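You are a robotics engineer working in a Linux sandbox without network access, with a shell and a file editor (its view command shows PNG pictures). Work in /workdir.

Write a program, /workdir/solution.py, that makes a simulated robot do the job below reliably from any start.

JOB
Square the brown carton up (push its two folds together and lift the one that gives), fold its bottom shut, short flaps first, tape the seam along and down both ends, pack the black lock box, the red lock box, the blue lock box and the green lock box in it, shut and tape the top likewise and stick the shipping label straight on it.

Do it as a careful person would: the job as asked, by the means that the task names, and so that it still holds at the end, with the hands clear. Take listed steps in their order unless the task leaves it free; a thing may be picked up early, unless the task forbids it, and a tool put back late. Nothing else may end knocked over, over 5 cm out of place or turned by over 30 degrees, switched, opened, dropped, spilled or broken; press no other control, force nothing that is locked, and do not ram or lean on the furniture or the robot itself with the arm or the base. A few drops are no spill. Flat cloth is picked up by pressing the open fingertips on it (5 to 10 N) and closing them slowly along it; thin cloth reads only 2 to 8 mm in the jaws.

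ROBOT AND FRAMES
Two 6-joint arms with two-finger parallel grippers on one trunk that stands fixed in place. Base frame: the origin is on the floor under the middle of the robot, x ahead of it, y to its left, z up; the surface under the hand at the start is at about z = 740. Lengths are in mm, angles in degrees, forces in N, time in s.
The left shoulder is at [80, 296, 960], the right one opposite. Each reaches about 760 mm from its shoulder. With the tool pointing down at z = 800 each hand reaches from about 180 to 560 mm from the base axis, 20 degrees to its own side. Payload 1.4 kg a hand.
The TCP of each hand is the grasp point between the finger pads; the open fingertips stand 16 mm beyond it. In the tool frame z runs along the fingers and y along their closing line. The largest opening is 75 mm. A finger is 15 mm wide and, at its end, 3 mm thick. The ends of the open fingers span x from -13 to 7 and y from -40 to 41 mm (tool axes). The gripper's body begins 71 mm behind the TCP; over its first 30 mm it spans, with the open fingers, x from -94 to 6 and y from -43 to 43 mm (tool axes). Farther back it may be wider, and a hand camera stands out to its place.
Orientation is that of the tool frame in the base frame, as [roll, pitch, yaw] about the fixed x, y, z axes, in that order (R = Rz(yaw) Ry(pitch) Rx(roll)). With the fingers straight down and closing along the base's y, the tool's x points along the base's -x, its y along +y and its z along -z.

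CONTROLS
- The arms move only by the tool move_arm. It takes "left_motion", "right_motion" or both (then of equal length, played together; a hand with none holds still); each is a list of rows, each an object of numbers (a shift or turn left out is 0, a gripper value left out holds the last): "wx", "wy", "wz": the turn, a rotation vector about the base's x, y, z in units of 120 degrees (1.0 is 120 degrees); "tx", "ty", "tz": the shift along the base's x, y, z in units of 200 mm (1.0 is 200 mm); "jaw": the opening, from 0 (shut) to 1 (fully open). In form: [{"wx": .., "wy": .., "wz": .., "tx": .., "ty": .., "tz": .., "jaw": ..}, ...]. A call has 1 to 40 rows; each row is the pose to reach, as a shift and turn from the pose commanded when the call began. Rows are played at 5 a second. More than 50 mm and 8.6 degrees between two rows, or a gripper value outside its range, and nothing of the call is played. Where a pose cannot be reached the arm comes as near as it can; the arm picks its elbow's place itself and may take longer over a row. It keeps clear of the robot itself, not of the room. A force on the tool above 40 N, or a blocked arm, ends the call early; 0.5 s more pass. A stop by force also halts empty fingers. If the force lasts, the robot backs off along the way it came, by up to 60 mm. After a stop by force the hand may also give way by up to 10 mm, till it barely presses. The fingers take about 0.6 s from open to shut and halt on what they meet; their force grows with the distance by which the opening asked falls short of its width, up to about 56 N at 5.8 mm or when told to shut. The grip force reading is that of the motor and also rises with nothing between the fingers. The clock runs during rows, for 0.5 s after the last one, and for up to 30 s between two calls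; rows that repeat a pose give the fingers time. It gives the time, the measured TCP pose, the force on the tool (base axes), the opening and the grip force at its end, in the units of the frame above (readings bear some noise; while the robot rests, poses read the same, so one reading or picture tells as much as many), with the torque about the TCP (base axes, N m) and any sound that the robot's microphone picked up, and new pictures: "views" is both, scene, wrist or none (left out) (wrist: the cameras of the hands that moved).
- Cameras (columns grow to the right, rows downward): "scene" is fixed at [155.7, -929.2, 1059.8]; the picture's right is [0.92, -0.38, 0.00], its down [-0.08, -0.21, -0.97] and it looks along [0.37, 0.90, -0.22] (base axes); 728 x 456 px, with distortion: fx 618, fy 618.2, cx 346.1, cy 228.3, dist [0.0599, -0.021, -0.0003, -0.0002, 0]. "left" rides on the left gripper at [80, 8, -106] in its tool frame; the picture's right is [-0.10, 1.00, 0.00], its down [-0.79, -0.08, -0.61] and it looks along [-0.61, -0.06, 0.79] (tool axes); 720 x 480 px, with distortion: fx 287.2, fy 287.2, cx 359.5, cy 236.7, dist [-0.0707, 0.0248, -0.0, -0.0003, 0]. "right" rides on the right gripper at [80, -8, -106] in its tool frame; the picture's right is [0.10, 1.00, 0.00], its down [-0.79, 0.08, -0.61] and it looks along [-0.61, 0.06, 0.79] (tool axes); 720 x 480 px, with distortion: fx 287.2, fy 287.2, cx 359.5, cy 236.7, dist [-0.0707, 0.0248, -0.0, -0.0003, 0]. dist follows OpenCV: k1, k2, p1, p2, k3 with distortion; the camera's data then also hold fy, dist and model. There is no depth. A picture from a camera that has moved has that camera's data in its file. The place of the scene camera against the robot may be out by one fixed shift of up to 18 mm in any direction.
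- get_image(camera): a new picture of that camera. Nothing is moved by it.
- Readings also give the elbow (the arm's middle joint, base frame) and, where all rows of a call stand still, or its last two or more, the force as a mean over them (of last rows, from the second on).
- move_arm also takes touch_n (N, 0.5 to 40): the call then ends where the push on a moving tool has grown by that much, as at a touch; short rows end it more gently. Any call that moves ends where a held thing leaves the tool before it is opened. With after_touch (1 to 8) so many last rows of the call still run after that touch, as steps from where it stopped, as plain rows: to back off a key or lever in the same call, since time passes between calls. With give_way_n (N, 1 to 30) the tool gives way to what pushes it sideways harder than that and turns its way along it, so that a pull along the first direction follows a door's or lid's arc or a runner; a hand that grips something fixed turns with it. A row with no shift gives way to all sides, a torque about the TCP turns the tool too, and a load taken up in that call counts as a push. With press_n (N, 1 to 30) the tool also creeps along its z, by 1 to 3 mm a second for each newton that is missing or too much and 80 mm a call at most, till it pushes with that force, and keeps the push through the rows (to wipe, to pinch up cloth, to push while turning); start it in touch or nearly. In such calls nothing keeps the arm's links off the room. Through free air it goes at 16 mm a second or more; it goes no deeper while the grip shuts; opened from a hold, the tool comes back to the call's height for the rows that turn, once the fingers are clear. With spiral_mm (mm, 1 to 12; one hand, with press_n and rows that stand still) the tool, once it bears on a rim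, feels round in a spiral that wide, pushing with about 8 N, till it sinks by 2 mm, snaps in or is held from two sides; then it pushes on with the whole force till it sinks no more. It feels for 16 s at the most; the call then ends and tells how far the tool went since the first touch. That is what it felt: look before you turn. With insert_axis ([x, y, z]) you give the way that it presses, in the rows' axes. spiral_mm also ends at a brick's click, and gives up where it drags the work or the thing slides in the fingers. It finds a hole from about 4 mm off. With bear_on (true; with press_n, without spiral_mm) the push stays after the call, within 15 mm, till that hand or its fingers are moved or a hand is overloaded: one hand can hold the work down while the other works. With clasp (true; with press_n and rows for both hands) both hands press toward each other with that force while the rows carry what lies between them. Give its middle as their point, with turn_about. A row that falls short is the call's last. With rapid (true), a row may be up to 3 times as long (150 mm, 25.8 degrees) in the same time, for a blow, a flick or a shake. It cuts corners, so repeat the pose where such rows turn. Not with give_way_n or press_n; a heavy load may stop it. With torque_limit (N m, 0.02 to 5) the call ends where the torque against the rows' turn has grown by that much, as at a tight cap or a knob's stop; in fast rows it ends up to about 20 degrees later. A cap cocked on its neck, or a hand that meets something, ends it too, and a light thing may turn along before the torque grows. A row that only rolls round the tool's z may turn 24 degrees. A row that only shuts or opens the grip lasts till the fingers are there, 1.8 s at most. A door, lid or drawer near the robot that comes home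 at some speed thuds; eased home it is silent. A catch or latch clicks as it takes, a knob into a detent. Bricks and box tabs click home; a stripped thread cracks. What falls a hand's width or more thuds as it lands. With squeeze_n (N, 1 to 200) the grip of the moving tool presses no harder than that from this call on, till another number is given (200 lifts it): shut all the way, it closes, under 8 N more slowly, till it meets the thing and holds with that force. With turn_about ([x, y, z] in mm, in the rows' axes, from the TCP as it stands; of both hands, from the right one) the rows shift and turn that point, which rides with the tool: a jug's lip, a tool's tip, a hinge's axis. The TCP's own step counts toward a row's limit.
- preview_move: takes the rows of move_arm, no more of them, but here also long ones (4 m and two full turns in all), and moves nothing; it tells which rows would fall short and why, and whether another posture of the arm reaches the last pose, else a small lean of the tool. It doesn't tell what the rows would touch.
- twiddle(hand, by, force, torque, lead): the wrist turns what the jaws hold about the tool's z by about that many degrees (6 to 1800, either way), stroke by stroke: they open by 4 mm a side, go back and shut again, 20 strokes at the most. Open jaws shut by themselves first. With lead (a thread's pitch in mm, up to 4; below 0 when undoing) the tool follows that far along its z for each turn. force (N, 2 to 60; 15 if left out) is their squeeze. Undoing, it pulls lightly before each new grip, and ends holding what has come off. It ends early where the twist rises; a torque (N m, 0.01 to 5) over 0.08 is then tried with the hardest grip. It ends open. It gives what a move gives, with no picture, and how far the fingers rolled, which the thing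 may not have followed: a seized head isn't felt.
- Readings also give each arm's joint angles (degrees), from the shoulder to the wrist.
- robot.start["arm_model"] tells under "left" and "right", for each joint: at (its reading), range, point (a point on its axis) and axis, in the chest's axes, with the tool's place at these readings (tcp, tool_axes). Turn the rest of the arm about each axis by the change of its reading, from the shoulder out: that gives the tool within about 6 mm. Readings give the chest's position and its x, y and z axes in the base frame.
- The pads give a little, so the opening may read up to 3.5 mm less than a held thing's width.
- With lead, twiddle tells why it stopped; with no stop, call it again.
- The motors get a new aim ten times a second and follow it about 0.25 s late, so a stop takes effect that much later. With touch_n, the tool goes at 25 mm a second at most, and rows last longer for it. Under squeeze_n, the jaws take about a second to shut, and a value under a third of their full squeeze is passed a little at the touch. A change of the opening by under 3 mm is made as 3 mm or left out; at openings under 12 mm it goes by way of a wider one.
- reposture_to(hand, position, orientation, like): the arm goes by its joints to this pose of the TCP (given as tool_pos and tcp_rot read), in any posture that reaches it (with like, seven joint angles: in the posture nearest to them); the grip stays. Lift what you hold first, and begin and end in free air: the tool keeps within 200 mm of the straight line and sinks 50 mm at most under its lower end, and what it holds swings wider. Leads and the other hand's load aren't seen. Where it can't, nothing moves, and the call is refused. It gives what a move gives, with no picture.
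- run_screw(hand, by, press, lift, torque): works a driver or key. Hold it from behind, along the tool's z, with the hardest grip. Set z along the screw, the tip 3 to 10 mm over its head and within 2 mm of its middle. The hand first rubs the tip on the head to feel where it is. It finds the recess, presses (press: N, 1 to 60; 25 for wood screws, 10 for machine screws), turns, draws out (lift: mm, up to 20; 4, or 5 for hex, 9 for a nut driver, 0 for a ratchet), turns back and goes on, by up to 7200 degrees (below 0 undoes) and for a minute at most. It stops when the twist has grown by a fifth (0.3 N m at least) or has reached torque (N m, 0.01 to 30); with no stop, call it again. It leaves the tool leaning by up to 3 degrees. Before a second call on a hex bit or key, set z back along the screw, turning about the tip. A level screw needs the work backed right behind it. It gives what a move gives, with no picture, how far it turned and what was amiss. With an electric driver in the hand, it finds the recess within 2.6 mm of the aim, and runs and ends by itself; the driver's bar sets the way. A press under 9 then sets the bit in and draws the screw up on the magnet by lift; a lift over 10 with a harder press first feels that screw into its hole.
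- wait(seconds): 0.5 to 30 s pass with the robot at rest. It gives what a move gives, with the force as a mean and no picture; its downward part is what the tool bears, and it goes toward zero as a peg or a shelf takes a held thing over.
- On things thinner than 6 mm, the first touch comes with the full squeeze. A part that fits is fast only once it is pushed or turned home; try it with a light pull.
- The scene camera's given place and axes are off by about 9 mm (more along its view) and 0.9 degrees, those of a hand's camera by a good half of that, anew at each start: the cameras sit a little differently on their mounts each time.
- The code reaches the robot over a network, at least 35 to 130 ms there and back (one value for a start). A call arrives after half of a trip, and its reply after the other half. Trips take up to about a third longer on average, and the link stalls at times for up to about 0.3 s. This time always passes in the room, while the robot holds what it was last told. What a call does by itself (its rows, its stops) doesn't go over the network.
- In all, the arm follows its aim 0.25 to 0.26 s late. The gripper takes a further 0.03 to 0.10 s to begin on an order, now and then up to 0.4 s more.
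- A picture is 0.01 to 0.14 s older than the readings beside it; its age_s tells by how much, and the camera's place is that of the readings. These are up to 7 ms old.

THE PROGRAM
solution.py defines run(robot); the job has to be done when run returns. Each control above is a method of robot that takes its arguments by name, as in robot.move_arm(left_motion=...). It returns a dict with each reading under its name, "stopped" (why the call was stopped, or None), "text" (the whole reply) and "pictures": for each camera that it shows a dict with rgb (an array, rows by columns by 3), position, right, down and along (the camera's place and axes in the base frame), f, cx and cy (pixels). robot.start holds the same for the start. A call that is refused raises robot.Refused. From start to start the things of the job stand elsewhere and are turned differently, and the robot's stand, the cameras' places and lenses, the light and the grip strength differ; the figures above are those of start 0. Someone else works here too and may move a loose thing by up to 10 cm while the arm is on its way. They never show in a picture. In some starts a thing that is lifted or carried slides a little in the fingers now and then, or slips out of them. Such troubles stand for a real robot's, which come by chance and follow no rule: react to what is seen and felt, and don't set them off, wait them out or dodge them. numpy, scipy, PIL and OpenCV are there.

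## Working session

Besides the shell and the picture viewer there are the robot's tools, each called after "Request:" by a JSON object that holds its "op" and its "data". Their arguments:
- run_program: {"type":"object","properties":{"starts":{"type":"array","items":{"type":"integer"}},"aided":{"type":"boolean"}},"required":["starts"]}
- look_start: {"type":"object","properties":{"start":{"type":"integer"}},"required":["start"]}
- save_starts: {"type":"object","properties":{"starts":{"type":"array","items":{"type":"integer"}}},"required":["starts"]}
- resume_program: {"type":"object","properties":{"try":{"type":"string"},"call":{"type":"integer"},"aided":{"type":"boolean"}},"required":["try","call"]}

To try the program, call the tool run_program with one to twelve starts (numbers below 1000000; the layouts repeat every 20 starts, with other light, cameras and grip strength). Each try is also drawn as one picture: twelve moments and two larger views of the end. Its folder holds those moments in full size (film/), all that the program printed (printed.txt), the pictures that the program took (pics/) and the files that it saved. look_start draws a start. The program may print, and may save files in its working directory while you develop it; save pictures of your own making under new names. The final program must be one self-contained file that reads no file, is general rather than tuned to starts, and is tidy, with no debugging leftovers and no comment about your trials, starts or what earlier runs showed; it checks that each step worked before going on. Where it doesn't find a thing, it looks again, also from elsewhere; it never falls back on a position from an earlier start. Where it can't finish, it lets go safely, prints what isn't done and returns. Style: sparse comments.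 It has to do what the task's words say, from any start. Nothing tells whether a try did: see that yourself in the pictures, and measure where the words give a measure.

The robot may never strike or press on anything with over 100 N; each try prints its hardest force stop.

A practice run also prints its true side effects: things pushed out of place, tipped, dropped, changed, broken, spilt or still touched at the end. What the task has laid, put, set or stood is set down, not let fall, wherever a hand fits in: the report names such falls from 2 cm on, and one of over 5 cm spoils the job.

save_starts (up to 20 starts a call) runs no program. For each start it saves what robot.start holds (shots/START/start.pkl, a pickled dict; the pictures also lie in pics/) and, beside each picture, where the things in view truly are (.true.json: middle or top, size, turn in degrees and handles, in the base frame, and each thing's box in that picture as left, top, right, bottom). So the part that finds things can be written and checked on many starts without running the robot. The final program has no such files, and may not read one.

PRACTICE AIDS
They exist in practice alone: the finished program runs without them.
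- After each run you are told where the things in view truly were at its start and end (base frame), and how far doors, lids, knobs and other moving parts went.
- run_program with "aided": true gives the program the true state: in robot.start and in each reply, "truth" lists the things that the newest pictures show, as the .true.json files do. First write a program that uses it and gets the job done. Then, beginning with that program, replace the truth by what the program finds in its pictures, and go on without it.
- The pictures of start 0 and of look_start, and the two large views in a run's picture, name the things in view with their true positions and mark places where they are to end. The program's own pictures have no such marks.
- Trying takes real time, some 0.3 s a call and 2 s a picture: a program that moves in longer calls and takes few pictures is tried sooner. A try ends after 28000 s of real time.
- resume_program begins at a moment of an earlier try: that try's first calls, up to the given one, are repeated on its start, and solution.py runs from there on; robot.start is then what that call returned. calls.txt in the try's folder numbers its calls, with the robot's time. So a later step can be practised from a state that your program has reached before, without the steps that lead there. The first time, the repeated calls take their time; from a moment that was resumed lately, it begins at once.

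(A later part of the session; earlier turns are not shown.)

```bash
cd /workdir/dev; cat core.py motion.py
```

```text
from contextlib import contextmanager
from functools import cached_property

import numpy as np
import cv2
from scipy.optimize import least_squares
from scipy.spatial.transform import Rotation

HANDS = ('left', 'right')
X, Y, Z = np.eye(3)
norm = np.linalg.norm


def unit(v):
    return np.asarray(v, float) / norm(v, axis=-1, keepdims=True)


def turn(axis, deg=None):
    v = np.asarray(axis, float) if deg is None else unit(axis) * np.asarray(deg, float)[..., None]
    return Rotation.from_rotvec(v.reshape(-1, 3), degrees=True).as_matrix().reshape(v.shape + (3,))


def rotvec(R):
    return Rotation.from_matrix(R.reshape(-1, 3, 3)).as_rotvec(degrees=True).reshape(R.shape[:-1])


def pose(p=(0, 0, 0), R=np.eye(3)):
    p = np.asarray(p, float)
    T = np.zeros(np.broadcast_shapes(p.shape[:-1], R.shape[:-2]) + (4, 4))
    T[..., :3, :3], T[..., :3, 3], T[..., 3, 3] = R, p, 1
    return T


def inv(T):
    R = T[..., :3, :3].swapaxes(-1, -2)
    return pose(-(R @ T[..., :3, 3:])[..., 0], R)


def apply(T, pts):
    pts = np.asarray(pts, float)
    if T.ndim == 2:
        return pts @ T[:3, :3].T + T[:3, 3]
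    return (T[..., :3, :3] @ pts[..., None])[..., 0] + T[..., :3, 3]


def shifted(T, d):
    return pose(T[..., :3, 3] + d, T[..., :3, :3])


def blend(A, B, a):
    a = np.asarray(a, float)[..., None]
    return pose(A[:3, 3] * (1 - a) + B[:3, 3] * a, turn(a * rotvec(B[:3, :3] @ A[:3, :3].T)) @ A[:3, :3])


def apart(A, B):
    cos = ((A[..., :3, :3] * B[..., :3, :3]).sum((-1, -2)) - 1) / 2
    return norm(A[..., :3, 3] - B[..., :3, 3], axis=-1), np.degrees(np.arccos(np.clip(cos, -1, 1)))


def near(A, B, mm, degrees):
    return np.less(apart(A, B), (mm, degrees)).all()


def axes(z, x=None, y=None):
    z = unit(z)
    if x is not None:
        y = np.cross(z, x)
    x = unit(np.cross(y, z))
    return np.c_[x, np.cross(z, x), z]


def heading(deg):
    return np.array([np.cos(np.radians(deg)), np.sin(np.radians(deg)), 0.])


def bearing(v):
    return np.degrees(np.arctan2(v[1], v[0]))


def wrap(deg, period=360.):
    return (deg + period / 2) % period - period / 2


def combinations(*values):
    return [a.ravel() for a in np.meshgrid(*values, indexing='ij')]


DOWN = axes(-Z, x=-X)
LOW = np.array([-148., -88, 2, -88, 2, -118])
HIGH = np.array([173., 118, 175, 88, 178, 118])
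SIDE = {'left': 1., 'right': -1.}
WRIST_TO_TCP = np.array([44., 0., 166.3])


def hinge(p, k, deg):
    T = np.zeros(np.shape(deg) + (4, 4))
    i, j = (k + 1) % 3, (k + 2) % 3
    T[..., i, i] = T[..., j, j] = np.cos(np.radians(deg))
    T[..., j, i] = np.sin(np.radians(deg))
    T[..., i, j] = -T[..., j, i]
    T[..., k, k], T[..., :3, 3], T[..., 3, 3] = 1, p, 1
    return T


FLANGE = pose(R=turn(Y, 90)) @ pose(WRIST_TO_TCP)


def chain(hand, q):
    """The frames of an arm's six links and of its tool."""
    s, q = SIDE[hand], np.moveaxis(q, -1, 0)
    out = [hinge([60, 300 * s, 960], 2, -s * q[0])]
    for joint in (([20, 0, 0], 1, q[1]), ([0, 0, 264], 1, q[2] - 90), ([245, 0, 60], 1, q[3]),
                  ([74, 0, 0], 2, s * (q[4] - 90)), ([0, 0, 0], 0, -s * q[5])):
        out.append(out[-1] @ hinge(*joint))
    return out + [out[-1] @ FLANGE]


def fk(hand, q):
    return chain(hand, q)[-1]


def ik(hand, T):
    """Joint angles for a tool pose, and by how much (mm) the arm could still stretch."""
    s = SIDE[hand]
    x, y, z = np.moveaxis(apply(T, -WRIST_TO_TCP) - [60, 300 * s, 960], -1, 0)
    yaw = np.arctan2(y, x)
    L = hinge(0, 2, -np.degrees(yaw)) @ T
    side = np.arcsin(np.clip(L[..., 1, 2], -1, 1))
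    pitch = np.arctan2(-L[..., 2, 2], L[..., 0, 2])
    roll = np.arctan2(L[..., 1, 0], L[..., 1, 1])
    r, z = np.hypot(x, y) - 20 - 74 * np.cos(pitch), z + 74 * np.sin(pitch)
    d, fore = np.hypot(r, z), np.hypot(245, 60)
    spare = 264 + fore - d
    d = np.clip(d, 20, 264 + fore)
    q1 = np.arctan2(r, z) - np.arccos(np.clip((264 ** 2 + d * d - fore ** 2) / (528 * d), -1, 1))
    q2 = np.arccos(np.clip((d * d - 264 ** 2 - fore ** 2) / (528 * fore), -1, 1)) + np.arctan2(60, 245)
    q = np.degrees(np.stack([-s * yaw, q1, q2, wrap(pitch - q1 - q2 + np.pi / 2, 2 * np.pi), np.pi / 2 + s * side, -s * roll], -1))
    return q, spare


LINK_MASSES = ((1, [0, 0, 132], 1.47), (2, [122, 0, 50], .98), (3, [50, 0, 20], .47), (4, [20, 0, 0], .4),
               (5, [90, 0, 0], .5), (6, [80, 0, -106], .08))


def joint_axes(hand, frames):
    s = SIDE[hand]
    local = (-s * Z, Y, Y, Y, s * Z, -s * X)
    return np.stack([T[..., :3, :3] @ a for T, a in zip(frames, local)], -2), np.stack([T[..., :3, 3] for T in frames[:6]], -2)


def weight_torques(hand, q, load=None):
    frames = chain(hand, q)
    A, O = joint_axes(hand, frames)
    tau = 0
    for link, centre, mass in LINK_MASSES + ((load,) if load else ()):
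        r = apply(frames[link], centre)[..., None, :] - O
        tau = tau + 9.81e-3 * mass * (A[..., 1] * r[..., 0] - A[..., 0] * r[..., 1]) * (np.arange(6) <= link)
    return tau


class ArmModel:
    """Maps motor readings to true poses: joint offsets (6), camera mount (6), joint give per N m (6), base (6)."""
    MEAN = np.array([0.] * 12 + [0, .05, .05, .5, .9, 1.] + [0, -.9, 0, 0, 0, 0])
    SPREAD = np.array([3, 2, 2, 4, 3, 6] + [.5] * 3 + [3.5] * 3 + [1e-3, .04, .08, .3, .4, .3] + [.5, .5, 1e-3] + [30.] * 3)

    def __init__(self, hand):
        self.hand = hand
        self.par = self.MEAN.copy()
        self.load = None

    def base(self):
        foot = pose([60, 300 * SIDE[self.hand], 960])
        return foot @ pose(self.par[21:], turn(self.par[18:21])) @ inv(foot)

    def error(self, q):
        return self.par[:6] + self.par[12:18] * weight_torques(self.hand, q, self.load)

    def placed(self, q):
        return self.base() @ fk(self.hand, q + self.error(q))

    def true(self, read):
        return self.placed(ik(self.hand, read)[0])

    def joints(self, true):
        q = ik(self.hand, inv(self.base()) @ true)[0]
        return q - self.error(q - self.par[:6])

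    def room(self, true):
        """Degrees left to the nearest joint limit; negative where the pose is out of reach."""
        q, spare = ik(self.hand, inv(self.base()) @ true)
        q = q - self.par[:6]
        return np.min([(q - LOW).min(-1), (HIGH - q).min(-1), np.where(spare < 0, spare - 8, 99), q[..., 2] - 22], 0)

    def camera(self, read, told):
        mount = inv(read) @ told
        return self.true(read) @ mount @ pose(self.par[9:12], turn(self.par[6:9]))


STIFFNESS = np.array([80., 80, 80, 10, 10, 10])
STICTION = np.array([.25, .7, .6, .65, .6, .45])
TIP = np.array([-1.5, 0, 16.5])
NOTHING = np.zeros((0, 4))


class Failed(Exception):
    pass


class Stopped(Failed):
    pass


def facing(yaw=0, tilt=0, side=0, roll=0):
    """Tool axes: fingers down, tilted forward, swung to the left, rolled, and all that turned about the vertical."""
    return turn(Z, yaw) @ turn(X, side) @ turn(-Y, tilt) @ DOWN @ turn(Z, roll)


def tip_at(p, R, point=TIP):
    return pose(p, R) @ pose(-np.asarray(point, float))


class Arm(ArmModel):
    """An arm's wanted joints, with the leads that make up for joint friction and for the force to be exerted."""

    def __init__(self, hand, read):
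        super().__init__(hand)
        self.read = self.aim = read
        self.q = ik(hand, read)[0]
        self.lead, self.push, self.point = np.zeros(6), np.zeros(3), TIP
        self.width, self.held = 75., NOTHING

    @property
    def now(self):
        q = ik(self.hand, self.read)[0]
        return self.placed(q - self.par[12:18] * (self.lever(q) @ self.push))

    @property
    def goal(self):
        return self.placed(self.q)

    @property
    def tip(self):
        return apply(self.now, self.point)

    def balls(self, T, width=None):
        return balls(self.hand, T, np.r_[hand_balls(self.hand, self.width if width is None else width), self.held])

    def hold(self, grip, balls, middle=(0, 0, 0), mass=0):
        """Takes on a thing, given by its spheres and its weight in its own frame, in which the tool is at grip."""
        self.load = (6, apply(inv(grip), middle), mass)
        self.held = np.c_[apply(inv(grip), balls[:, :3]), balls[:, 3]]

    @contextmanager
    def supposing(self, **values):
        before = {name: getattr(self, name) for name in values}
        self.__dict__.update(values)
        try:
            yield
        finally:
            self.__dict__.update(before)

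    def drop(self):
        self.held, self.load, self.point = NOTHING, None, TIP

    def lever(self, q):
        frames = chain(self.hand, q)
        A, O = joint_axes(self.hand, frames)
        return np.cross(A, apply(frames[6], self.point) - O) / 1000

    def borne(self, q):
        return weight_torques(self.hand, q) - weight_torques(self.hand, q, self.load) if self.load else 0

    def step(self, q, push):
        self.lead = np.clip(self.lead + 2 * (q - self.q), -.8 * STICTION, .8 * STICTION)
        self.q, self.push = q, push
        torque = self.lever(q) @ push
        ahead = np.degrees((torque + self.borne(q)) / STIFFNESS) + self.par[12:18] * torque
        return fk(self.hand, np.clip(q + self.lead + ahead, LOW, HIGH))

    def exerted(self):
        """The force on the surroundings, from how far the joints trail their aim."""
        q = ik(self.hand, self.read)[0]
        torque = STIFFNESS * np.radians(ik(self.hand, self.aim)[0] - q - self.lead) - self.borne(q)
        w = 1 / (STIFFNESS * np.radians(STICTION))
        return np.linalg.lstsq(self.lever(q) * w[:, None], torque * w, rcond=None)[0]

    def rest(self):
        self.aim, self.q = self.read, ik(self.hand, self.read)[0]
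        self.lead, self.push = np.zeros(6), np.zeros(3)

    def within_reach(self, T):
        room = self.room(T)
        if room.min() < 0:
            raise Failed(f'the {self.hand} hand cannot reach {T[room.argmin(), :3, 3].round()}')
        return self.joints(T)


class Body:
    """Both arms, moved in the true base frame."""

    def __init__(self, robot):
        self.robot, self.reply = robot, robot.start
        self.arms = {h: Arm(h, self.reading(h)) for h in HANDS}
        self.left, self.right = self.arms['left'], self.arms['right']
        self.blocks = dict(FURNITURE)

    def reading(self, h):
        return pose(self.reply[h + '_tool_pos'], Rotation.from_euler('xyz', self.reply[h + '_tcp_rot'], degrees=True).as_matrix())

    def take(self, reply):
        self.reply = reply
        for h, arm in self.arms.items():
            arm.read, arm.width = self.reading(h), reply[h + '_gripper_width']

    def view(self, h):
        arm = self.arms[h]
        view = View(self.reply['pictures'][h], h, arm.read, arm.width)
        view.T = arm.camera(view.read, view.told)
        return view

    def other(self, h):
        return self.right if h == 'left' else self.left

    def arm_gap(self, left, right, widths=(None, None)):
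        """Room between the arms, both as they truly stand and as the robot's own guard reckons."""
        pairs = list(zip((self.left, self.right), (left, right), widths))
        true = [arm.balls(T, w) for arm, T, w in pairs]
        read = [arm.balls(fk(arm.hand, arm.joints(T)), w) for arm, T, w in pairs]
        return np.minimum(ball_gap(*true[0], *true[1]), ball_gap(*guarded(*read[0]), *guarded(*read[1])) - 10)

    def clearance(self, h, T, skip=(), width=None, alone=False):
        P, r = self.arms[h].balls(T, width)
        gaps = [block_gap(P[..., 4:, :], r[4:], *b) for name, b in self.blocks.items() if not name.startswith(skip)]
        gaps.append(ball_gap(P[..., :4, :], r[:4], P[..., 9:, :], r[9:]) + 10)
        if not alone:
            gaps.append(ball_gap(*guarded(P, r), *guarded(*self.other(h).balls(self.other(h).goal))) - 15)
        return np.min(gaps, 0)

    def play(self, paths, jaw=None, push=None, hold=0, views=None, **options):
        n = max(len(p) for p in paths.values())
        options = {'squeeze_n': 200, **options} if jaw else options
        aims = {}
        for h, path in paths.items():
            arm = self.arms[h]
            before, after = arm.push, np.asarray((push or {}).get(h, arm.push), float)
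            aims[h] = [arm.step(path[min(i, len(path) - 1)], before + (after - before) * min(1, (i + 1) / n)) for i in range(n + hold)]
        rows, last = [], {h: self.arms[h].aim for h in paths}
        for i in range(n + hold):
            parts = int(max(max(np.array(apart(last[h], aims[h][i])) / [49, 8.4]) for h in paths)) + 1
            rows += [{h: blend(last[h], aims[h][i], (k + 1) / parts) for h in paths} for k in range(parts)]
            last = rows[-1]
        for k in range(0, len(rows), 40):
            args = dict(options, views=views) if views and k + 40 >= len(rows) else dict(options)
            for h in paths:
                arm, args[h + '_motion'] = self.arms[h], []
                A = arm.aim
                for row in rows[k:k + 40]:
                    arm.aim = T = row[h]
                    v = np.r_[rotvec(T[:3, :3] @ A[:3, :3].T) / 120, (T[:3, 3] - A[:3, 3]) / 200]
                    args[h + '_motion'].append(dict(zip(('wx', 'wy', 'wz', 'tx', 'ty', 'tz'), map(float, v))))
                    if h in (jaw or {}):
                        args[h + '_motion'][-1]['jaw'] = float(np.clip(jaw[h] / 75, 0, 1))
            self.take(self.robot.move_arm(**args))
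            if self.reply['stopped'] or any('out of reach' in key for key in self.reply):
                for h in paths:
                    self.arms[h].rest()
                raise Stopped(self.reply['stopped'] or 'an arm fell short of its aim')

    def go(self, left=None, right=None, speed=150., spin=38., rows=1, **options):
        """Straight moves through the given poses; two hands keep step with each other."""
        given = {h: np.reshape(g, (-1, 4, 4)) for h, g in zip(HANDS, (left, right)) if g is not None}
        goals = {h: np.concatenate([[self.arms[h].goal], g]) for h, g in zip(given, np.broadcast_arrays(*given.values()))}
        steps = [apart(g[:-1], g[1:]) for g in goals.values()]
        times = np.r_[0, np.cumsum(np.max([np.maximum(d / speed, a / spin) for d, a in steps], 0) + 1e-4)]
        at = np.interp(np.linspace(0, times[-1], max(int(5 * times[-1]) + 1, rows) + 1)[1:], times, np.arange(len(times)))
        index = np.minimum(at.astype(int), len(times) - 2)
        return self.play({h: self.arms[h].within_reach(np.array([blend(g[i], g[i + 1], a - i) for i, a in zip(index, at)]))
                          for h, g in goals.items()}, **options)

    def stay(self, *hands, **options):
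        return self.play({h: [self.arms[h].q] for h in hands}, **options)

    def above(self, h, height):
        """The hand's pose raised, and leant as far as its reach demands."""
        arm = self.arms[h]
        out = np.cross(unit((arm.goal[:3, 3] - [60, 300 * SIDE[h], 0]) * [1, 1, 0]), Z)
        T = pose(arm.goal[:3, 3] + height * Z, turn(out, np.arange(0, 31, 3)) @ arm.goal[:3, :3])
        return T[np.argmax(np.minimum(arm.room(T), 3))]

    def between(self, h, a, b, speed=230., spin=40.):
        T = fk(h, np.linspace(a, b, 11))
        d, turned = apart(T[:-1], T[1:])
        return np.linspace(a, b, int(50 * max(d.max() / speed, turned.max() / spin)) + 2)[1:]

    def route(self, h, goal, skip=(), width=None):
        for margin in (25, 18, 12, 5, 0):
            path = self.search(h, goal, skip, width, margin)
            if path is not None:
                return path
        raise Failed(f'no free way for the {h} hand to {goal[:3, 3].round()}')

    def search(self, h, goal, skip, width, margin):
        """The shortest free way in joint space over at most two out of many random stops."""
        arm, rng = self.arms[h], np.random.default_rng(margin)
        ends = np.array([arm.goal, goal])
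        a, b = arm.q, arm.within_reach(ends[1:])[0]
        tight = self.clearance(h, ends, skip, width) - 3

        def clear(q):
            T = arm.placed(q)
            need = (tight + margin / 80 * norm(T[:, None, :3, 3] - ends[:, :3, 3], axis=-1)).min(1)
            return self.clearance(h, T, skip, width) - np.minimum(need, margin)

        if clear(self.between(h, a, b, 80, 20)).min() >= 0:
            return self.between(h, a, b)

        def passable(A, B):
            A, B = np.broadcast_arrays(A, B)
            ok = np.ones(len(A), bool)
            for t in (8, 1, 15, 4, 12, 2, 6, 10, 14, 3, 5, 7, 9, 11, 13):
                if ok.any():
                    ok[ok] = clear(A[ok] + (B - A)[ok] * t / 16) >= 0
            return ok

        T = blend(*ends, np.clip(rng.uniform(-.6, 1.6, 240), 0, 1))
        shift = rng.uniform(0, 160, (240, 1)) * Z - rng.uniform(0, 70, (240, 1)) * T[:, :3, 2] + rng.normal(0, 35, (240, 3))
        T = pose(T[:, :3, 3] + shift, turn(rng.normal(0, 8, (240, 3))) @ T[:, :3, :3])
        loose = a + (b - a) * rng.random((120, 1)) + rng.normal(0, 1, (120, 6)) * rng.uniform(5, 35, (120, 1))
        stops = np.r_[arm.joints(T[arm.room(T) > 0]), loose[((loose > LOW + 5) & (loose < HIGH - 8)).all(1) & (loose[:, 2] > 25)]]
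        stops = stops[clear(stops) > 0]
        A, B = np.r_[[a], stops[passable(a, stops)]], np.r_[[b], stops[passable(b, stops)]]
        far = lambda d: norm(d * [2, 2, 1.5, 1, 1, .7], axis=-1)
        order = np.argsort((far(A - a)[:, None] + far(A[:, None] - B) + far(B - b)).ravel())
        for part in (order[:80], order[80:1600:12], rng.permutation(order)[:200]):
            i, j = np.divmod(part, len(B))
            ok = passable(A[i], B[j])
            for p, q in zip(A[i[ok]], B[j[ok]]):
                legs = [leg for leg in ((a, p), (p, q), (q, b)) if far(leg[0] - leg[1]) > 0]
                if all(clear(self.between(h, *leg, 80, 20)).min() >= -2 for leg in legs):
                    return np.concatenate([self.between(h, *leg) for leg in legs])
        return None

    def travel(self, left=None, right=None, skip=(), **options):
        """Free moves round all known things; both hands at once where their ways stay apart."""
        goals = {h: g for h, g in zip(HANDS, (left, right)) if g is not None}
        widths = {h: max(self.arms[h].width, options.get('jaw', {}).get(h, 0)) for h in goals}
        if len(goals) == 1:
            return self.play({h: self.route(h, g, skip, widths[h]) for h, g in goals.items()}, **options)
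        first = max(HANDS, key=lambda h: self.clearance(h, goals[h], skip))
        second, arm = self.other(first).hand, self.arms[first]
        paths = {first: self.route(first, goals[first], skip, widths[first])}
        with arm.supposing(q=paths[first][-1]):
            paths[second] = self.route(second, goals[second], skip, widths[second])
        for delay in range(0, len(paths[first]) + 4, 4):
            both = {first: paths[first], second: np.r_[np.tile(self.arms[second].q, (delay, 1)), paths[second]]}
            rows = np.arange(max(map(len, both.values())))
            gap = self.arm_gap(*[self.arms[h].placed(both[h][np.minimum(rows, len(both[h]) - 1)]) for h in HANDS])
            if gap.min() >= min(25, gap[0], gap[-1]) - 2:
                break
        return self.play(both, **options)

    def park(self, *hands, **options):
        goals = {h: pose([240, 330 * SIDE[h], 990], facing(0, 15)) for h in hands}
        if options or any(apart(self.arms[h].goal, T)[0] > 5 for h, T in goals.items()):
            self.travel(**goals, **options)

    def ranked(self, h, T, skip=(), width=None, bonus=0., alone=True, most=15, count=200):
        """The tool paths T[i] that are within reach and free, best first, with their scores."""
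        room = np.minimum(self.arms[h].room(T).min(1), 15)
        steady = np.abs(np.diff(ik(h, T)[0], axis=1)).max((1, 2), initial=0) < 45
        order = np.argsort(-room - bonus)
        order = order[((room > 2) & steady)[order]]
        found = []
        for k in range(0, min(len(order), 1600), 40):
            i = order[k:k + 40]
            gap = self.clearance(h, T[i], skip, width, alone).min(1)
            found += [(min(r, g / most * 15) + b, j) for j, r, g, b in zip(i, room[i], gap, (bonus + 0 * room)[i]) if g > 0]
            if len(found) >= count:
                break
        return sorted(found, reverse=True)

    def pair(self, paths, ranks, widths=(0, 0)):
        """Of two hands' ranked paths, the best two that keep apart."""
        pairs = sorted(((a + b, i, j) for a, i in ranks['left'] for b, j in ranks['right']), reverse=True)
        pairs = np.array(pairs[:60] + pairs[60::max(len(pairs) // 240, 1)]).reshape(-1, 3)
        best = (-999, None, None)
        for k in range(0, len(pairs), 20):
            score, i, j = pairs[k:k + 20].T
            i, j = i.astype(int), j.astype(int)
            gap = self.arm_gap(paths['left'][i], paths['right'][j], widths).min(1)
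            score = np.where(gap > 4, score + np.minimum(gap, 20), -999)
            best = max(best, (score.max(), i[score.argmax()], j[score.argmax()]), key=lambda b: b[0])
        return best
```

```bash
cd /workdir/dev; cat space.py find.py
```

```text
def finger_balls(width):
    rows = ((14, 2, 4.5, -4), (7, 2.5, 4, -11), (0, 3, 3.5, -17), (-10, 4.5, 2, -26), (-21, 6, .5, -35), (-39, 10, -3, -58), (-56, 12, -5, -88))
    return np.array([[x, s * (width / 2 + r), z, r] for z, r, a, b in rows for x in np.linspace(a, b, int((a - b) / (r + 9)) + 2) for s in (1, -1)])


def hand_balls(hand, width):
    """Spheres (x, y, z, radius) that cover the gripper and its camera, in the tool frame."""
    rail = [[x, y, -76, 11] for x in np.linspace(-84, -4, 5) for y in (-33, -11, 11, 33)]
    motor = [[-44, 0, z, 30] for z in (-112, -138, -166)] + [[-84, 0, -96, 14]]
    camera = [[x, 4 * SIDE[hand], -118, 7] for x in range(-5, 66, 10)] + [[88, 8 * SIDE[hand], -116, 21]]
    return np.r_[finger_balls(width), rail, motor, camera]


LINK_BALLS = ((1, [[0, 0, z, 42] for z in (70, 135, 200, 264)]), (2, [[x, 0, 63, 41] for x in (50, 100, 150, 200, 240)]),
              (3, [[0, 0, 0, 42], [30, 0, 35, 39], [58, 0, 63, 39], [74, 0, 35, 30], [74, 0, 75, 30]]))


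def balls(hand, T, on_tool):
    frames = chain(hand, ik(hand, T)[0])[:6] + [T]
    parts = [(frames[link][..., None, :, :], np.array(b, float)) for link, b in LINK_BALLS + ((6, on_tool),)]
    return np.concatenate([apply(F, b[:, :3]) for F, b in parts], -2), np.concatenate([b[:, 3] for F, b in parts])


def guarded(P, r):
    """The robot's own guard takes the links to be thicker than they are."""
    return P, r + 18 * (np.arange(len(r)) < 14)


def block(T, lo, hi):
    lo, hi = np.array(lo, float), np.array(hi, float)
    return T @ pose((lo + hi) / 2), (hi - lo) / 2


def block_gap(P, r, frame, half):
    d = np.abs(apply(inv(frame), P)) - half
    return (norm(np.maximum(d, 0), axis=-1) + np.minimum(d.max(-1), 0) - r).min(-1)


def ball_gap(P, r, Q, s):
    d = (P * P).sum(-1)[..., None] + (Q * Q).sum(-1)[..., None, :] - 2 * P @ Q.swapaxes(-1, -2)
    return (np.sqrt(np.maximum(d, 0)) - r[:, None] - s).min((-1, -2))


FURNITURE = {'table': block(pose(), [-500, -1500, 0], [1500, 1500, TABLE]),
             'platform': block(pose(), [-200, -420, 0], [163, 420, 912]),
             'trunk': block(pose(), [-200, -200, 900], [30, 200, 1500]),
             'left foot': block(pose([60, 300, 900]), [-55, -55, 0], [55, 55, 100]),
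             'right foot': block(pose([60, -300, 900]), [-55, -55, 0], [55, 55, 100])}


LONG, WIDE, TALL, FLAP, CARD = 223., 153., 91., 75., 3.5
SIDES = (0, 90, 180, 270)


def carton_pose(x, y, yaw, height=None):
    """The middle of the carton's walls, z toward the end that is worked on: standing, or (no height) lying with that end toward the robot."""
    if height is None:
        return pose([x, y, TABLE + (WIDE + CARD) / 2], turn(Z, yaw) @ turn(Y, -90))
    return pose([x, y, TABLE + height], turn(Z, yaw))


def flap_pose(side, angle):
    """A flap's frame in the carton's: origin on its crease, z toward its edge, x outward. Side is the wall's bearing."""
    across, up = (WIDE / 2, TALL / 2) if side % 180 == 0 else (LONG / 2, TALL / 2 - CARD)
    return pose(R=turn(Z, side)) @ pose([across, 0, up], turn(-Y, angle))


def outline(below):
    return np.transpose(combinations([-WIDE / 2 - 2, WIDE / 2 + 2], [-LONG / 2 - 2, LONG / 2 + 2], [-TALL / 2 - below, TALL / 2 + FLAP]))


def carton_blocks(K, flaps, below):
    blocks = {'carton inside': block(K, [-WIDE / 2, -LONG / 2, -TALL / 2 - below], [WIDE / 2, LONG / 2, TALL / 2])}
    for side, angle in zip(SIDES, flaps):
        half = (LONG if side % 180 == 0 else WIDE) / 2
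        blocks[f'carton wall {side}'] = block(K @ flap_pose(side, 0), [-2, -half, -TALL - below], [2, half, 0])
        blocks[f'carton flap {side:03}'] = block(K @ flap_pose(side, angle), [-2, 2 - half, 0], [2, half - 2, FLAP])
    return blocks


def carton_shape(lying, below, shut=False):
    """Values: x, y, yaw, how far the walls are out of square, and the angles of the four flaps."""
    def faces(p):
        c, s = np.cos(np.radians(p[3])), np.sin(np.radians(p[3]))
        out = []
        for side, angle in zip(SIDES, p[4:]):
            half, F = (LONG if side % 180 == 0 else WIDE) / 2, flap_pose(side, 0)
            low = F[2, 3] + TALL / 2 + below - CARD * (side % 180 > 0 and below == FLAP)
            out += [apply(F, rectangle(-low, 0, -half - 1.5, half + 1.5, CARD / 2)[:, ::-1]),
                    apply(flap_pose(side, angle), rectangle(0, FLAP, 2 - half, half - 2, CARD / 2 * shut)[:, ::-1])]
        K = shifted(carton_pose(*p[:3]), (c - 1) * WIDE / 2 * Z) if lying else carton_pose(*p[:3], TALL / 2 + below)
        return apply(K, np.array(out) @ np.array([[c, s, 0], Y, Z]))
    return Shape(faces, [like_card], 12, [30, 30, 15, 15 if lying else 3 if below == FLAP else .5] + [2 if shut else 12] * 4)


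LOOKS = ((330, 330, 1010, 0, 12, 0, 0), (300, 400, 1000, 40, 15, 0, 0), (330, 300, 980, -50, 20, 0, 0), (400, 330, 950, -75, 40, 0, 0),
         (380, 200, 930, -17, 5, 0, 100), (430, 200, 980, -20, 30, -25, 0), (500, 100, 940, -24, 45, 0, 90), (380, 60, 960, -30, 20, 10, 0),
         (320, 120, 1030, -10, 30, 0, 0), (420, 120, 960, 35, 25, 0, 0), (370, 40, 920, -40, 5, 0, -100), (480, 40, 940, -32, 45, 0, -90),
         (330, 240, 920, 0, 25, -30, 0), (370, 440, 990, 25, 5, 0, 0), (190, 530, 1020, 55, 2, 0, 0))
BOX = np.array([95., 56., 36.])
COLOURS = ('black', 'red', 'blue', 'green')


class Seeing(Body):
    """Knows where the things are, and looks for them."""

    def seen(self, past_load=True):
        views = [self.view(h) for h in HANDS if h in self.reply.get('pictures', {})]
        for view in views:
            arm, other = self.arms[view.hand], self.other(view.hand)
            view.hide_balls(*other.balls(other.now))
            if past_load:
                view.hide_balls(apply(arm.now, arm.held[:, :3]), arm.held[:, 3] + 6)
        return views

    def sweep(self, looks):
        views = []
        for i in range(len(looks)):
            goals = {}
            for h, k in (('right', i), ('left', (i + len(looks) // 2) % len(looks))):
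                x, y, z, yaw, tilt, side, roll = looks[k]
                s = SIDE[h]
                T = pose([60, 300 * s, 0], turn(Z, -s * np.arange(0, 81, 4))) @ pose([x - 60, (y - 300) * s, z], facing(yaw * s, tilt, side * s, roll * s))
                goals[h] = T[np.argmax(block_gap(*self.arms[h].balls(T, 0), *self.blocks['wall']) > 5)]
            self.travel(**goals, hold=2, jaw={h: 0 for h in HANDS}, views='wrist')
            views += self.seen()
        return views

    def survey(self):
        """Pictures of the table from many sides, which also tell how the arms truly stand."""
        self.blocks['unknown'] = block(pose(), [-500, -900, 0], [900, 900, TABLE + 110])
        self.blocks['wall'] = block(pose(), [-500, 410, 0], [1500, 900, 2000])
        views = self.seen()
        for looks in (LOOKS, np.add(LOOKS, [-25, 10, -10, 8, 5, 0, 0])[::2]):
            views += self.sweep(looks)
            missing = self.take_stock(views) if calibrate(views, self.arms) else ['table']
            if not missing:
                del self.blocks['unknown']
                self.find_gun()
                self.home = self.gun
                return views
        raise Failed('not found: ' + ', '.join(missing))

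    def take_stock(self, views):
        def found(shape, z, middle, span, turns, least, count=1):
            plan = Plan(views, TABLE + z)
            fits = [shape.fit([plan], p) for p in shape.search([plan], np.array(middle, float), span, turns, count)]
            return [p for p, share, length in sorted(fits, key=lambda f: f[2]) if share > least], plan

        self.top = table_outline(Plan(views, TABLE, 3.))
        corners = cv2.approxPolyDP(self.top, 15, True)[:, 0].astype(float)
        for a, b in zip(corners, np.roll(corners, -1, 0)):
            if norm(b - a) > 200 and abs(wrap(bearing(b - a) - 160)) < 45:
                self.blocks['wall'] = block(place([*a, bearing(b - a)]), [-1500, -500, 0], [1500, -8, 2000])
        self.boxes, self.label, self.flat, self.gun = {}, None, None, None
        for p in found(LABEL_TOP, 75, [540, 80, -90], (320, 400), np.arange(-90, 90, 7.5), .85, 2)[0]:
            self.put_label(place(p))
        places, plan = found(BOX_TOP, 36, [480, 60, 0], (340, 420), np.arange(0, 180, 7.5), .85, 8)
        for p in places:
            if self.label is None or norm(p[:2] - self.label[:2, 3]) > 75:
                self.put_box(box_colour([plan], place(p)), place(p))
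        for p in found(FLAT_CARTON, 10, [420, -80, 0], 240, np.arange(-90, 90, 5), .65)[0]:
            self.put_flat(place(p))
        for p in found(GUN, 52, [350, -400, 0], (350, 300), np.arange(-90, 90, 6), .4, 2)[0]:
            self.put_gun(place(p))
        some = [v for v in views if v.hand == 'right'][::2]
        p, share, length = LEAFLET.fit(views, LEAFLET.search(some, np.array([680, -320, -110.]), (250, 330), np.arange(-60, 61, 6))[0])
        if share > .4:
            self.blocks['leaflet'] = block(place(p) @ pose(-98 * Y, turn(X, -30)), [-212, 0, -5], [212, 150, 302])
            self.leaflet = place(p)
        things = {'label': self.label, 'carton': self.flat, 'tape gun': self.gun, **{c + ' box': self.boxes.get(c) for c in COLOURS}}
        return [name for name, F in things.items() if F is None]

    def on_table(self, P):
        """How far inside the table's edge these points lie."""
        corners = self.top[:, 0].astype(float)
        inward = unit(np.roll(corners, -1, 0) - corners) @ [[0, 1], [-1, 0]]
        return (P[..., :2] @ inward.T - (corners * inward).sum(1)).min(-1)

    def watch(self, target, hands=HANDS, far=330., rise=55., swing=0., skip=(), **options):
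        """Pictures of a point, each from as near to the wanted distance and direction as there is room."""
        azimuth, height, roll, out = combinations(np.arange(-60, 61, 15), np.arange(35, 86, 10), np.arange(-60, 61, 20), [.7, .85, 1, 1.2])
        line, goals = turn(-Y, 17) @ Z, {}
        for h in hands:
            other, toward = self.other(h), bearing(target - [60, 300 * SIDE[h], 0])
            R = facing(toward + azimuth, 73 - height) @ turn(line, roll)
            T = pose(target, R) @ pose(-far * out[:, None] * line - [80, 8 * SIDE[h], -106])
            bonus = -np.abs(height - rise) / 3 - np.abs(azimuth - swing * SIDE[h]) / 8 - np.abs(roll) / 10 - 20 * np.abs(out - 1)
            with other.supposing(q=other.joints(goals[other.hand]) if goals else other.q):
                goals.update({h: T[i] for score, i in self.ranked(h, T[:, None], skip, None, bonus, False, 40, 40)[:1]})
        if not goals:
            return []
        self.travel(**goals, skip=skip, hold=2, views='wrist', **options)
        return self.seen()

    def find(self, name, target, spot, views=(), hands=HANDS, far=330., **options):
        """What spot makes of the given pictures or, failing that, of new ones from several sides."""
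        for look in (None, (far, 55, 0), (far + 70, 70, 30), (far + 100, 45, -30)):
            views = self.watch(target, hands, *look, **options) if look else views
            found = spot(views) if views else None
            if found is not None:
                return found
        raise Failed(f'the {name} cannot be found')

    def find_flat(self, views=()):
        """Like the other finders: true where the thing is still near the place that it was known at."""
        C, spot = self.flat, lambda views: FLAT_CARTON.spot(views, placing(self.flat), (.65, 450))
        self.put_flat(place(self.find('flat carton', apply(C, -75 * Y), spot, views, far=380.)))
        return near(C, self.flat, 12, 4)

    def find_box(self, colour, views=(), hands=HANDS):
        B = self.boxes[colour]
        spot = lambda views: BOX_TOP.spot(views, placing(B), (.8, 130), 130, np.arange(-90, 90, 7.5), lambda p: box_colour(views, place(p)) == colour)
        self.put_box(colour, place(self.find(colour + ' box', apply(B, 36 * Z), spot, views, hands)))
        return near(B, self.boxes[colour], 12, 8)

    def find_gun(self, views=()):
        F = self.gun
        if not (views and GUN.stays(views, placing(F))):
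            spot = lambda views: GUN.spot(views, placing(F), (.65, 300), turns=np.arange(-120, 121, 6))
            self.put_gun(place(self.find('tape gun', apply(F, [-30, 0, 40]), spot, (), ('right',), 300.)))
        return near(F, self.gun, 10, 5)

    def find_carton(self, views=(), hands=HANDS, **options):
        K, shut = self.carton, min(self.flaps.values()) > 80
        lying = K[2, 2] < .5
        guess = [*K[:2, 3], bearing(K[:3, 1]) - 90, self.shear, *self.flaps.values()]
        shape = self.shape = carton_shape(lying, self.below, shut)
        if not (views and shape.stays(views, guess)):
            p = self.find('carton', K[:3, 3], lambda views: shape.spot(views, guess, (.55, 400)), (), hands, 380., **options)
            self.shear = p[3]
            self.put_carton(carton_pose(*p[:3], None if lying else TALL / 2 + self.below), p[4:], self.below)
        return near(K, self.carton, 10, 4)

    def arrive(self, goals, find, **options):
        """Travels to the goals and looks from there whether the thing to be handled is still in its place."""
        self.travel(**goals, hold=2, views='wrist', **options)
        if not find(self.seen()):
            return False
        away = {h: T for h, T in goals.items() if not near(self.arms[h].goal, T, 5, 5)}
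        if away:
            self.travel(**away, **options)
        return True

    def put_box(self, colour, B):
        self.boxes[colour] = B
        self.blocks[colour] = block(B, [-BOX[0] / 2, -BOX[1] / 2, 0], BOX * [.5, .5, 1])

    def put_gun(self, F):
        self.gun = F
        self.blocks['gun roll'] = block(F, [-19, -47, 0], [89, 61, 58])
        self.blocks['gun handle'] = block(F, [-153, -31, 0], [0, -7, 48])
        self.blocks['gun head'] = block(F, [60, -64, 0], [154, -20, 58])

    def put_label(self, F):
        self.label = F
        self.blocks['feeder'] = block(F, [-60, -33, 0], [60, 86, 75])
        self.blocks['label'] = block(F, [-38, -57, 72], [38, 57, 76])

    def put_flat(self, C):
        self.flat = C
        self.blocks['carton'] = block(C, [-122, -262, 0], [122, 112, 13])

    def put_carton(self, K, flaps=(0, 0, 0, 0), below=FLAP):
        self.carton, self.flaps, self.below = K, dict(zip(SIDES, flaps)), below
        self.blocks.pop('carton', None)
        self.blocks.update(carton_blocks(K, flaps, below))
```

```bash
cd /workdir/dev; cat label.py e44.py e42.py; cat rig.py
```

```text
LABEL_BAR, LABEL_FREE = -28., 99.
LABEL_BALLS = np.array([[x, y, z, 14] for x in (-26, 0, 26) for y, z in ((12, 0), (38, -3), (62, -8), (85, -15), (70, -35))])


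def tab(F, y, z, pitch):
    """The label's held end over the frame F, pointing down by pitch."""
    y, z, pitch = np.broadcast_arrays(y, z, np.asarray(pitch, float))
    return F @ pose(np.stack([0 * y, y, z], -1), turn(-X, pitch))


class LabelJob(PackJob):
    def find_label(self, views=()):
        F = self.label
        spot = lambda views: LABEL_TOP.spot(views, placing(F), (.8, 200), turns=np.arange(-60, 61, 7.5))
        self.put_label(place(self.find('label', apply(F, 75 * Z), spot, views, HANDS, 260.)))
        return near(F, self.label, 6, 3)

    def label_place(self):
        return self.carton @ pose([-32, 0, TALL / 2 + 2], turn(Z, 180))

    def plan_label(self):
        """The left hand's grip on the label's free end, and its way in and up again."""
        pitch, swing, up = (a[:, None] for a in combinations(np.arange(0, 41, 5), np.arange(-50, 51, 10), [1, -1]))
        grips = tip_at(0 * Z, turn(Z, swing) @ np.array([axes(Y, y=s * Z) for s in up[:, 0]])[:, None])
        pinch = tab(self.label @ pose(75 * Z), LABEL_BAR, 0, pitch) @ pose((57 - LABEL_FREE - LABEL_BAR) * Y) @ grips
        peel = tab(self.label @ pose(75 * Z), [-37, -22, -7, -7], [11, 44, 76, 125], pitch + (30 - pitch) * [.3, 1, 1, 1]) @ grips
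        ways = np.concatenate([shifted(pinch @ pose(-50 * Z), -pitch[..., None] / 4 * Z), shifted(pinch, -pitch[..., None] / 4 * Z), pinch, peel], 1)
        stick = tab(self.label_place(), [-20, -42], [120, 8], 30) @ grips
        ease = np.minimum(self.left.room(stick).min(1), 10) * 2 - pitch[:, 0] / 4 - np.abs(swing[:, 0]) / 8 - 20
        found = self.ranked('left', ways, ('label', 'table', *COLOURS), 40, ease, most=6)
        if not found:
            raise Failed('the label is out of reach')
        i = found[0][1]
        self.info = found[0][0], pitch[i, 0], swing[i, 0], up[i, 0]
        return grips[i, 0], ways[i]

    def take_label(self):
        arm = self.left
        for attempt in range(4):
            self.find_label()
            self.grip, way = self.plan_label()
            print('label', self.info)
            self.make_room([block(T, [-100, -50, -200], [110, 50, 20]) for T in way[:3]])
            self.travel(left=way[0], jaw={'left': 40})
            self.go(left=way[1], speed=50, hold=1)
            self.go(left=way[2], rows=5, jaw={'left': 0}, hold=4)
            self.go(left=way[3:], speed=30, hold=1, views='wrist')
            self.show_label()
            arm.hold(self.grip, LABEL_BALLS)
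            del self.blocks['label']
            return

    def plan_dabs(self, G, left):
        """How the right hand stands to press the label down, its fingers spread across it."""
        lean, side, way_round = combinations(np.arange(-10, 51, 10), [-8, -4, 0, 4, 8], [90, -90])
        R = G[:3, :3] @ turn(-X, lean) @ turn(Y, side) @ turn(Z, way_round) @ DOWN
        ways = tip_at(apply(G, [[0, 50, 40], [0, 50, 0], [0, 0, 0], [0, -52, 0]]), R[:, None])
        found = self.ranked('right', ways, 'carton', 60, -np.abs(side) - np.abs(lean - 15) / 10)
        with self.left.supposing(held=NOTHING):
            score, i = max((score + min(self.arm_gap(left, ways[i, 2], (0, 60)), 15), i) for score, i in found)
        print('dabs', score, lean[i], side[i], way_round[i])
        return R[i]

    def dab(self, G, R, y, stay=False):
        T = tip_at(apply(G, y * Y), R)
        self.go(right=shifted(T, 8 * Z), speed=70)
        self.go(right=T, rows=4, push={'right': -7 * Z}, hold=1)
        print('   dab', self.count, y, apply(inv(G), self.right.tip), self.right.exerted())
        if not stay:
            self.go(right=shifted(T, 8 * Z), rows=2, push={'right': 0 * Z})

    def stick_label(self):
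        """The label's far end lands first and is pressed on; the left hand slips out, and the rest is pressed on."""
        for attempt in range(4):
            G = self.label_place()
            way = tab(G, [-20, -20, -31, -37, -40, -42], [100, 61, 45, 30, 18, 10], 30) @ self.grip
            R = self.plan_dabs(G, way[-1])
            if self.arrive({'left': way[0], 'right': tip_at(apply(G, [0, 110, 70]), R)}, self.find_carton):
                break
        self.show_label()
        self.stay('right', jaw={'right': 44})
        for T in way[1:]:
            self.go(left=T, speed=30, hold=1)
            self.show_label()
        self.go(right=tip_at(apply(G, [0, 50, 40]), R), views='both', hold=1)
        for y in (50, 37, 24, 11):
            self.dab(G, R, y, y == 11)
        self.show_label()
        self.go(left=shifted(way[-1], 4 * Z), jaw={'left': 10}, hold=3, views='both')
        self.show_label()
        self.go(left=shifted(way[-1], 4 * Z - 45 * G[:3, 1]), speed=25, views='both')
        self.show_label()
        self.left.drop()
        self.go(left=shifted(way[-1], 80 * Z - 110 * G[:3, 1]), right=shifted(self.right.goal, 8 * Z), push={'right': 0 * Z}, views='both')
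        self.show_label()
        for y in (-2, -15, -28, -41, -52):
            self.dab(G, R, y)
        self.show_label()
        self.stay('right', jaw={'right': 10})
        for y in np.linspace(-52, 52, 9):
            self.dab(G, R, y)
        self.go(right=self.above('right', 50))
        self.show_label()


SRC = ('069_start5', None)


def main(g):
    g.quiet = True
    for colour, slot in zip(COLOURS[2:], SLOTS[2:]):
        g.pack_box(colour, slot)
        print('unseen', g.look_inside())
    for colour in COLOURS:
        del g.blocks[colour]
    g.end = 'top'
    g.fold_short()
    g.fold_long()
    F = g.gun
    g.fetch_gun()
    g.tape()
    g.lay_gun(F)
    g.find_carton()
    for s in (1, -1):
        g.watch(apply(g.carton, [0, 111 * s, 0]), ('left' if s > 0 else 'right',), 250, 35)
    g.take_label()
    g.stick_label()
    g.watch(g.label_place()[:3, 3], ('right',), 220, 70)
    g.show_label()
    g.state()


SRC = (None, None)


def main(g):
    g.quiet = True
    g.survey()
    g.frame()
    g.stay('left', 'right')
    g.choose_work_place()
    g.square()
    g.stand_up()
    g.ready_gun()
    g.fold_short()
    g.fold_long()
    F = g.gun
    g.fetch_gun()
    g.tape()
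    g.lay_gun(F)
    g.find_carton()
    for s in (1, -1):
        g.watch(apply(g.carton, [0, 111 * s, 0]), ('left' if s > 0 else 'right',), 250, 35)
    g.turn_over()
    print('CPU', time.process_time())


import pickle, time, copy, threading, os
np.set_printoptions(precision=1, suppress=True, linewidth=200, legacy='1.25')
_out = open('out.txt', 'a', buffering=1)
_print = print
LIMIT = [900]


def _watch():
    while time.process_time() < LIMIT[0]:
        time.sleep(5)
    _print('watchdog', flush=True)
    os._exit(3)


threading.Thread(target=_watch, daemon=True).start()


def print(*a, **k):
    _print(*a, file=_out)


class Dev:
    """Logging and resuming."""
    quiet = False

    def resume(self, src=None, cal=None):
        self.log, self.shots = [], {}
        if src and os.path.exists(f'/workdir/runs/{src}/log2.pkl'):
            self.log = [l for l in pickle.load(open(f'/workdir/runs/{src}/log2.pkl', 'rb')) if l['reply']['time'] <= self.reply['time'] + .01]
            for h in HANDS:
                self.arms[h].__dict__.update(copy.deepcopy(self.log[-1]['arms'][h]))
            self.__dict__.update(copy.deepcopy(self.log[-1].get('memo', {})))
            self.count = self.log[-1]['n']
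        elif src:
            old = [l for l in pickle.load(open(f'/workdir/runs/{src}/log.pkl', 'rb')) if l[2]['time'] <= self.reply['time'] + .01]
            self.count = old[-1][0]
            for h in HANDS:
                arm = self.arms[h]
                arm.aim = old[-1][1][h]
                arm.lead = ik(h, arm.aim)[0] - arm.q
        else:
            self.count = 0
        if cal:
            for h, p in pickle.load(open(f'/workdir/dev/{cal}.pkl', 'rb')).items():
                self.arms[h].par = p
        Body.take(self, self.reply)
        self.blocks.update(FURNITURE)
        self.__dict__.setdefault('known', {}).update({t['name']: t for t in self.reply.get('truth', [])})
        self.t0 = time.time()
        print('resumed', self.count, self.reply['time'])
        return self

    def take(self, reply):
        before = {h: self.arms[h].read for h in HANDS}
        Body.take(self, reply)
        self.count += 1
        self.__dict__.setdefault('known', {}).update({t['name']: t for t in reply.get('truth', [])})
        extra = [k + ': ' + str(v) for k, v in reply.items() if v and not any(s in k for s in (
            'tool_pos', 'tcp_rot', 'force', 'torque', 'width', 'joint', 'elbow', 'chest', 'text', 'time', 'truth', 'pictures'))]
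        s = f"#{self.count} t={reply['time']} ({time.time() - self.t0:.0f})"
        for h, a in self.arms.items():
            if apart(before[h], a.read)[0] > .25 or np.any(a.push):
                p = apply(a.now, a.point)
                s += f" | {h[0]} {p} err {p - apply(a.goal, a.point)} F {a.exerted()} w {a.width}"
        if not self.quiet or extra:
            print(s, *extra)
        memo = {k: v for k, v in self.__dict__.items() if k in getattr(self, 'MEMO', ())}
        self.log.append({'n': self.count, 'arms': {h: copy.deepcopy(a.__dict__) for h, a in self.arms.items()}, 'memo': copy.deepcopy(memo),
                         'reply': {k: v for k, v in reply.items() if k not in ('pictures', 'text')}})
        for h in reply.get('pictures') or {}:
            if h in HANDS:
                self.shots[self.count, h] = {k: v for k, v in self.view(h).__dict__.items() if k not in ('rgb', 'free')} | {'width': self.arms[h].width}
                cv2.imwrite(f'c{self.count:03d}_{h}.png', reply['pictures'][h]['rgb'][..., 2::-1])
            else:
                cv2.imwrite(f'c{self.count:03d}_{h}.png', reply['pictures'][h]['rgb'][..., 2::-1])

    def save(self):
        pickle.dump(self.log, open('log2.pkl', 'wb'))
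        pickle.dump(self.shots, open('shots.pkl', 'wb'))

    def truth(self):
        return {t['name'].replace('brown carton ', ''): t for t in self.reply.get('truth', [])}

    def carton_true(self, end='bottom'):
        T, P, Q = self.truth(), [], []
        s = 1 if end == 'bottom' else -1
        for n, t in T.items():
            w = n.split()
            if n == 'brown carton':
                P.append([-76.5, 0, 0]); Q.append(t['centre'])
            elif 'pivot' in t and w[0] in ('front', 'back', 'left', 'right'):
                c = {'front': [-76.5, 0, 46], 'back': [76.5, 0, 46], 'left': [0, 111.5, 42], 'right': [0, -111.5, 42]}[w[0]]
                P.append([c[0], c[1], c[2] * {'wall': 0, 'bottom': 1, 'top': -1}[w[1]]]); Q.append(t['centre' if w[1] == 'wall' else 'pivot'])
        if len(P) < 3:
            return None
        P, Q = np.array(P, float) * [s, 1, s], np.array(Q, float)
        R = Rotation.align_vectors(Q - Q.mean(0), P - P.mean(0))[0].as_matrix()
        return pose(Q.mean(0) - R @ P.mean(0), R)

    def state(self, *a):
        T, K = self.truth(), self.carton_true()
        print('    ', *a, K is not None and f"K {K[:3, 3]} yaw {bearing(K[:3, 1]) - 90:.1f}" + (f" z {K[:3, 2].round(2).tolist()}" if abs(K[2, 2]) < .9995 else ''),
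              *[''.join(w[0] for w in k.split()[:2]) + '=' + str(round(t['now'])) for k, t in sorted(T.items()) if 'now' in t and (abs(t['now']) > 2.5 and k not in ('back wall', 'left wall'))])


class Rig(Dev, LabelJob):
    MEMO = ("seam", "bias", "trim", "end", "grip", "flaps", "below", 'carton', 'blocks', 'gun', 'boxes', 'label', 'notes', 'start', 'known', 'top', 'flat', 'shear',
            'leaflet', 'home', 'work', 'gauge', 'rest', 'todo', 'packed', 'zone')

    def frame(self):
        """Turn and shift from the true frame into the calibrated one, from the things as first found."""
        P, Q = [], []
        for n, F in [(c + ' lock box', B) for c, B in self.boxes.items()] + [('shipping label', self.label), ('brown carton', self.flat), ('blue tape gun', self.gun)]:
            if n in self.known:
                P.append([*self.known[n]['centre'][:2], 0]); Q.append([*F[:2, 3], 0])
        P, Q = np.array(P), np.array(Q)
        R = turn(Z, rotvec(Rotation.align_vectors(Q - Q.mean(0), P - P.mean(0))[0].as_matrix())[2] * 0 + np.degrees(np.arctan2(np.cross(P - P.mean(0), Q - Q.mean(0))[:, 2].sum(), ((P - P.mean(0)) * (Q - Q.mean(0))).sum())))
        self.gauge = pose(Q.mean(0) - R @ P.mean(0), R)
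        print('gauge', round(bearing(R[:, 0]), 2), (Q - P).mean(0)[:2], 'left over', np.abs(apply(self.gauge, P) - Q).max())

    def against(self, name, F, shape, offset=0, period=360):
        t = {t['name']: t for t in self.reply.get('truth', [])}.get(name)
        fits = [(round(f[1], 2), round(f[2])) for f in getattr(shape, 'fits', [])]
        e = t and placing(F) - placing(self.gauge @ place([*t['centre'][:2], t['yaw'] + offset]))
        print('  found', self.count, name, placing(F), fits, 'err', t and np.r_[e[:2], wrap(e[2], period)], (t or {}).get('tilt') or '')

    def find_flat(self, *a, **k):
        r = super().find_flat(*a, **k); self.against('brown carton', self.flat, FLAT_CARTON, 90); return r

    def find_gun(self, *a, **k):
        r = super().find_gun(*a, **k); 'gauge' in self.__dict__ and self.against('blue tape gun', self.gun, GUN); return r

    def find_box(self, c, *a, **k):
        r = super().find_box(c, *a, **k); self.against(c + ' lock box', self.boxes[c], BOX_TOP, 0, 180); return r

    def find_carton(self, *a, **k):
        r = super().find_carton(*a, **k)
        K, C = self.carton_true(getattr(self, 'end', 'bottom')), self.carton
        K = K is not None and self.gauge @ K
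        print('  found', self.count, 'carton', C[:3, 3], round(bearing(C[:3, 1]) - 90, 1), 'shear', round(self.shear, 1), np.array(list(self.flaps.values())).round(),
              [(round(f[1], 2), round(f[2])) for f in self.shape.fits], 'err', K is not False and np.r_[(C - K)[:3, 3], wrap(bearing(C[:3, 1]) - bearing(K[:3, 1]), 180)])
        self.state()
        return r

    def show_box(self, h, colour):
        t = self.truth().get(colour + ' lock box')
        B = self.arms[h].now @ inv(self.grip)
        print('   box', self.count, colour, self.arms[h].width, t and ('err', apply(B, 18 * Z) - apply(self.gauge, t['centre']), round(wrap(bearing(B[:3, 0]) - t['yaw'] - bearing(self.gauge[:3, 0]), 180), 1), t['tilt']), 'F', self.arms[h].exerted())

    def show_gun(self):
        t = self.truth().get('blue tape gun')
        F = self.right.now @ inv(self.grip)
        print('   gun', self.count, self.right.width, t and ('err', apply(F, 29 * Z) - apply(self.gauge, t['centre']), round(wrap(bearing(F[:3, 0]) - t['yaw'] - bearing(self.gauge[:3, 0])), 1), t['tilt']), 'F', self.right.exerted())

    def show_label(self):
        t, G = self.truth().get('shipping label'), self.label_place()
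        print('   label', self.count, self.left.width, t and (apply(inv(G) @ self.gauge, t['centre']), round(wrap(t['yaw'] + bearing(self.gauge[:3, 0]) - bearing(G[:3, 0]), 180), 1), t['tilt'], np.array(t['foot_top_z']) - G[2, 3]), 'F', self.left.exerted() @ G[:3, :3])

    def show_packed(self):
        K, T = self.carton_true('top'), self.truth()
        at = lambda K, F: np.r_[(inv(K) @ F)[:2, 3], wrap(bearing((inv(K) @ F)[:3, 0]) - 90, 180)]
        K = K is not None and (K if K[:3, 0] @ self.carton[:3, 0] > 0 else K @ pose(R=turn(Z, 180)))
        for c in self.packed:
            t = T.get(c + ' lock box')
            print('   packed', c, at(self.carton, self.boxes[c]), 'true', t and K is not False and (at(K, place([*t['centre'][:2], t['yaw']])), t['centre'][2], t['tilt']))

    def wall_angle(self):
        return 180 - self.truth()['back wall']['now']


def run(robot):
    g = Rig(robot).resume(*SRC)
    try:
        main(g)
    except Failed as e:
        print('FAILED', e)
    except Exception:
        import traceback
        print(traceback.format_exc())
    finally:
        g.save()
```

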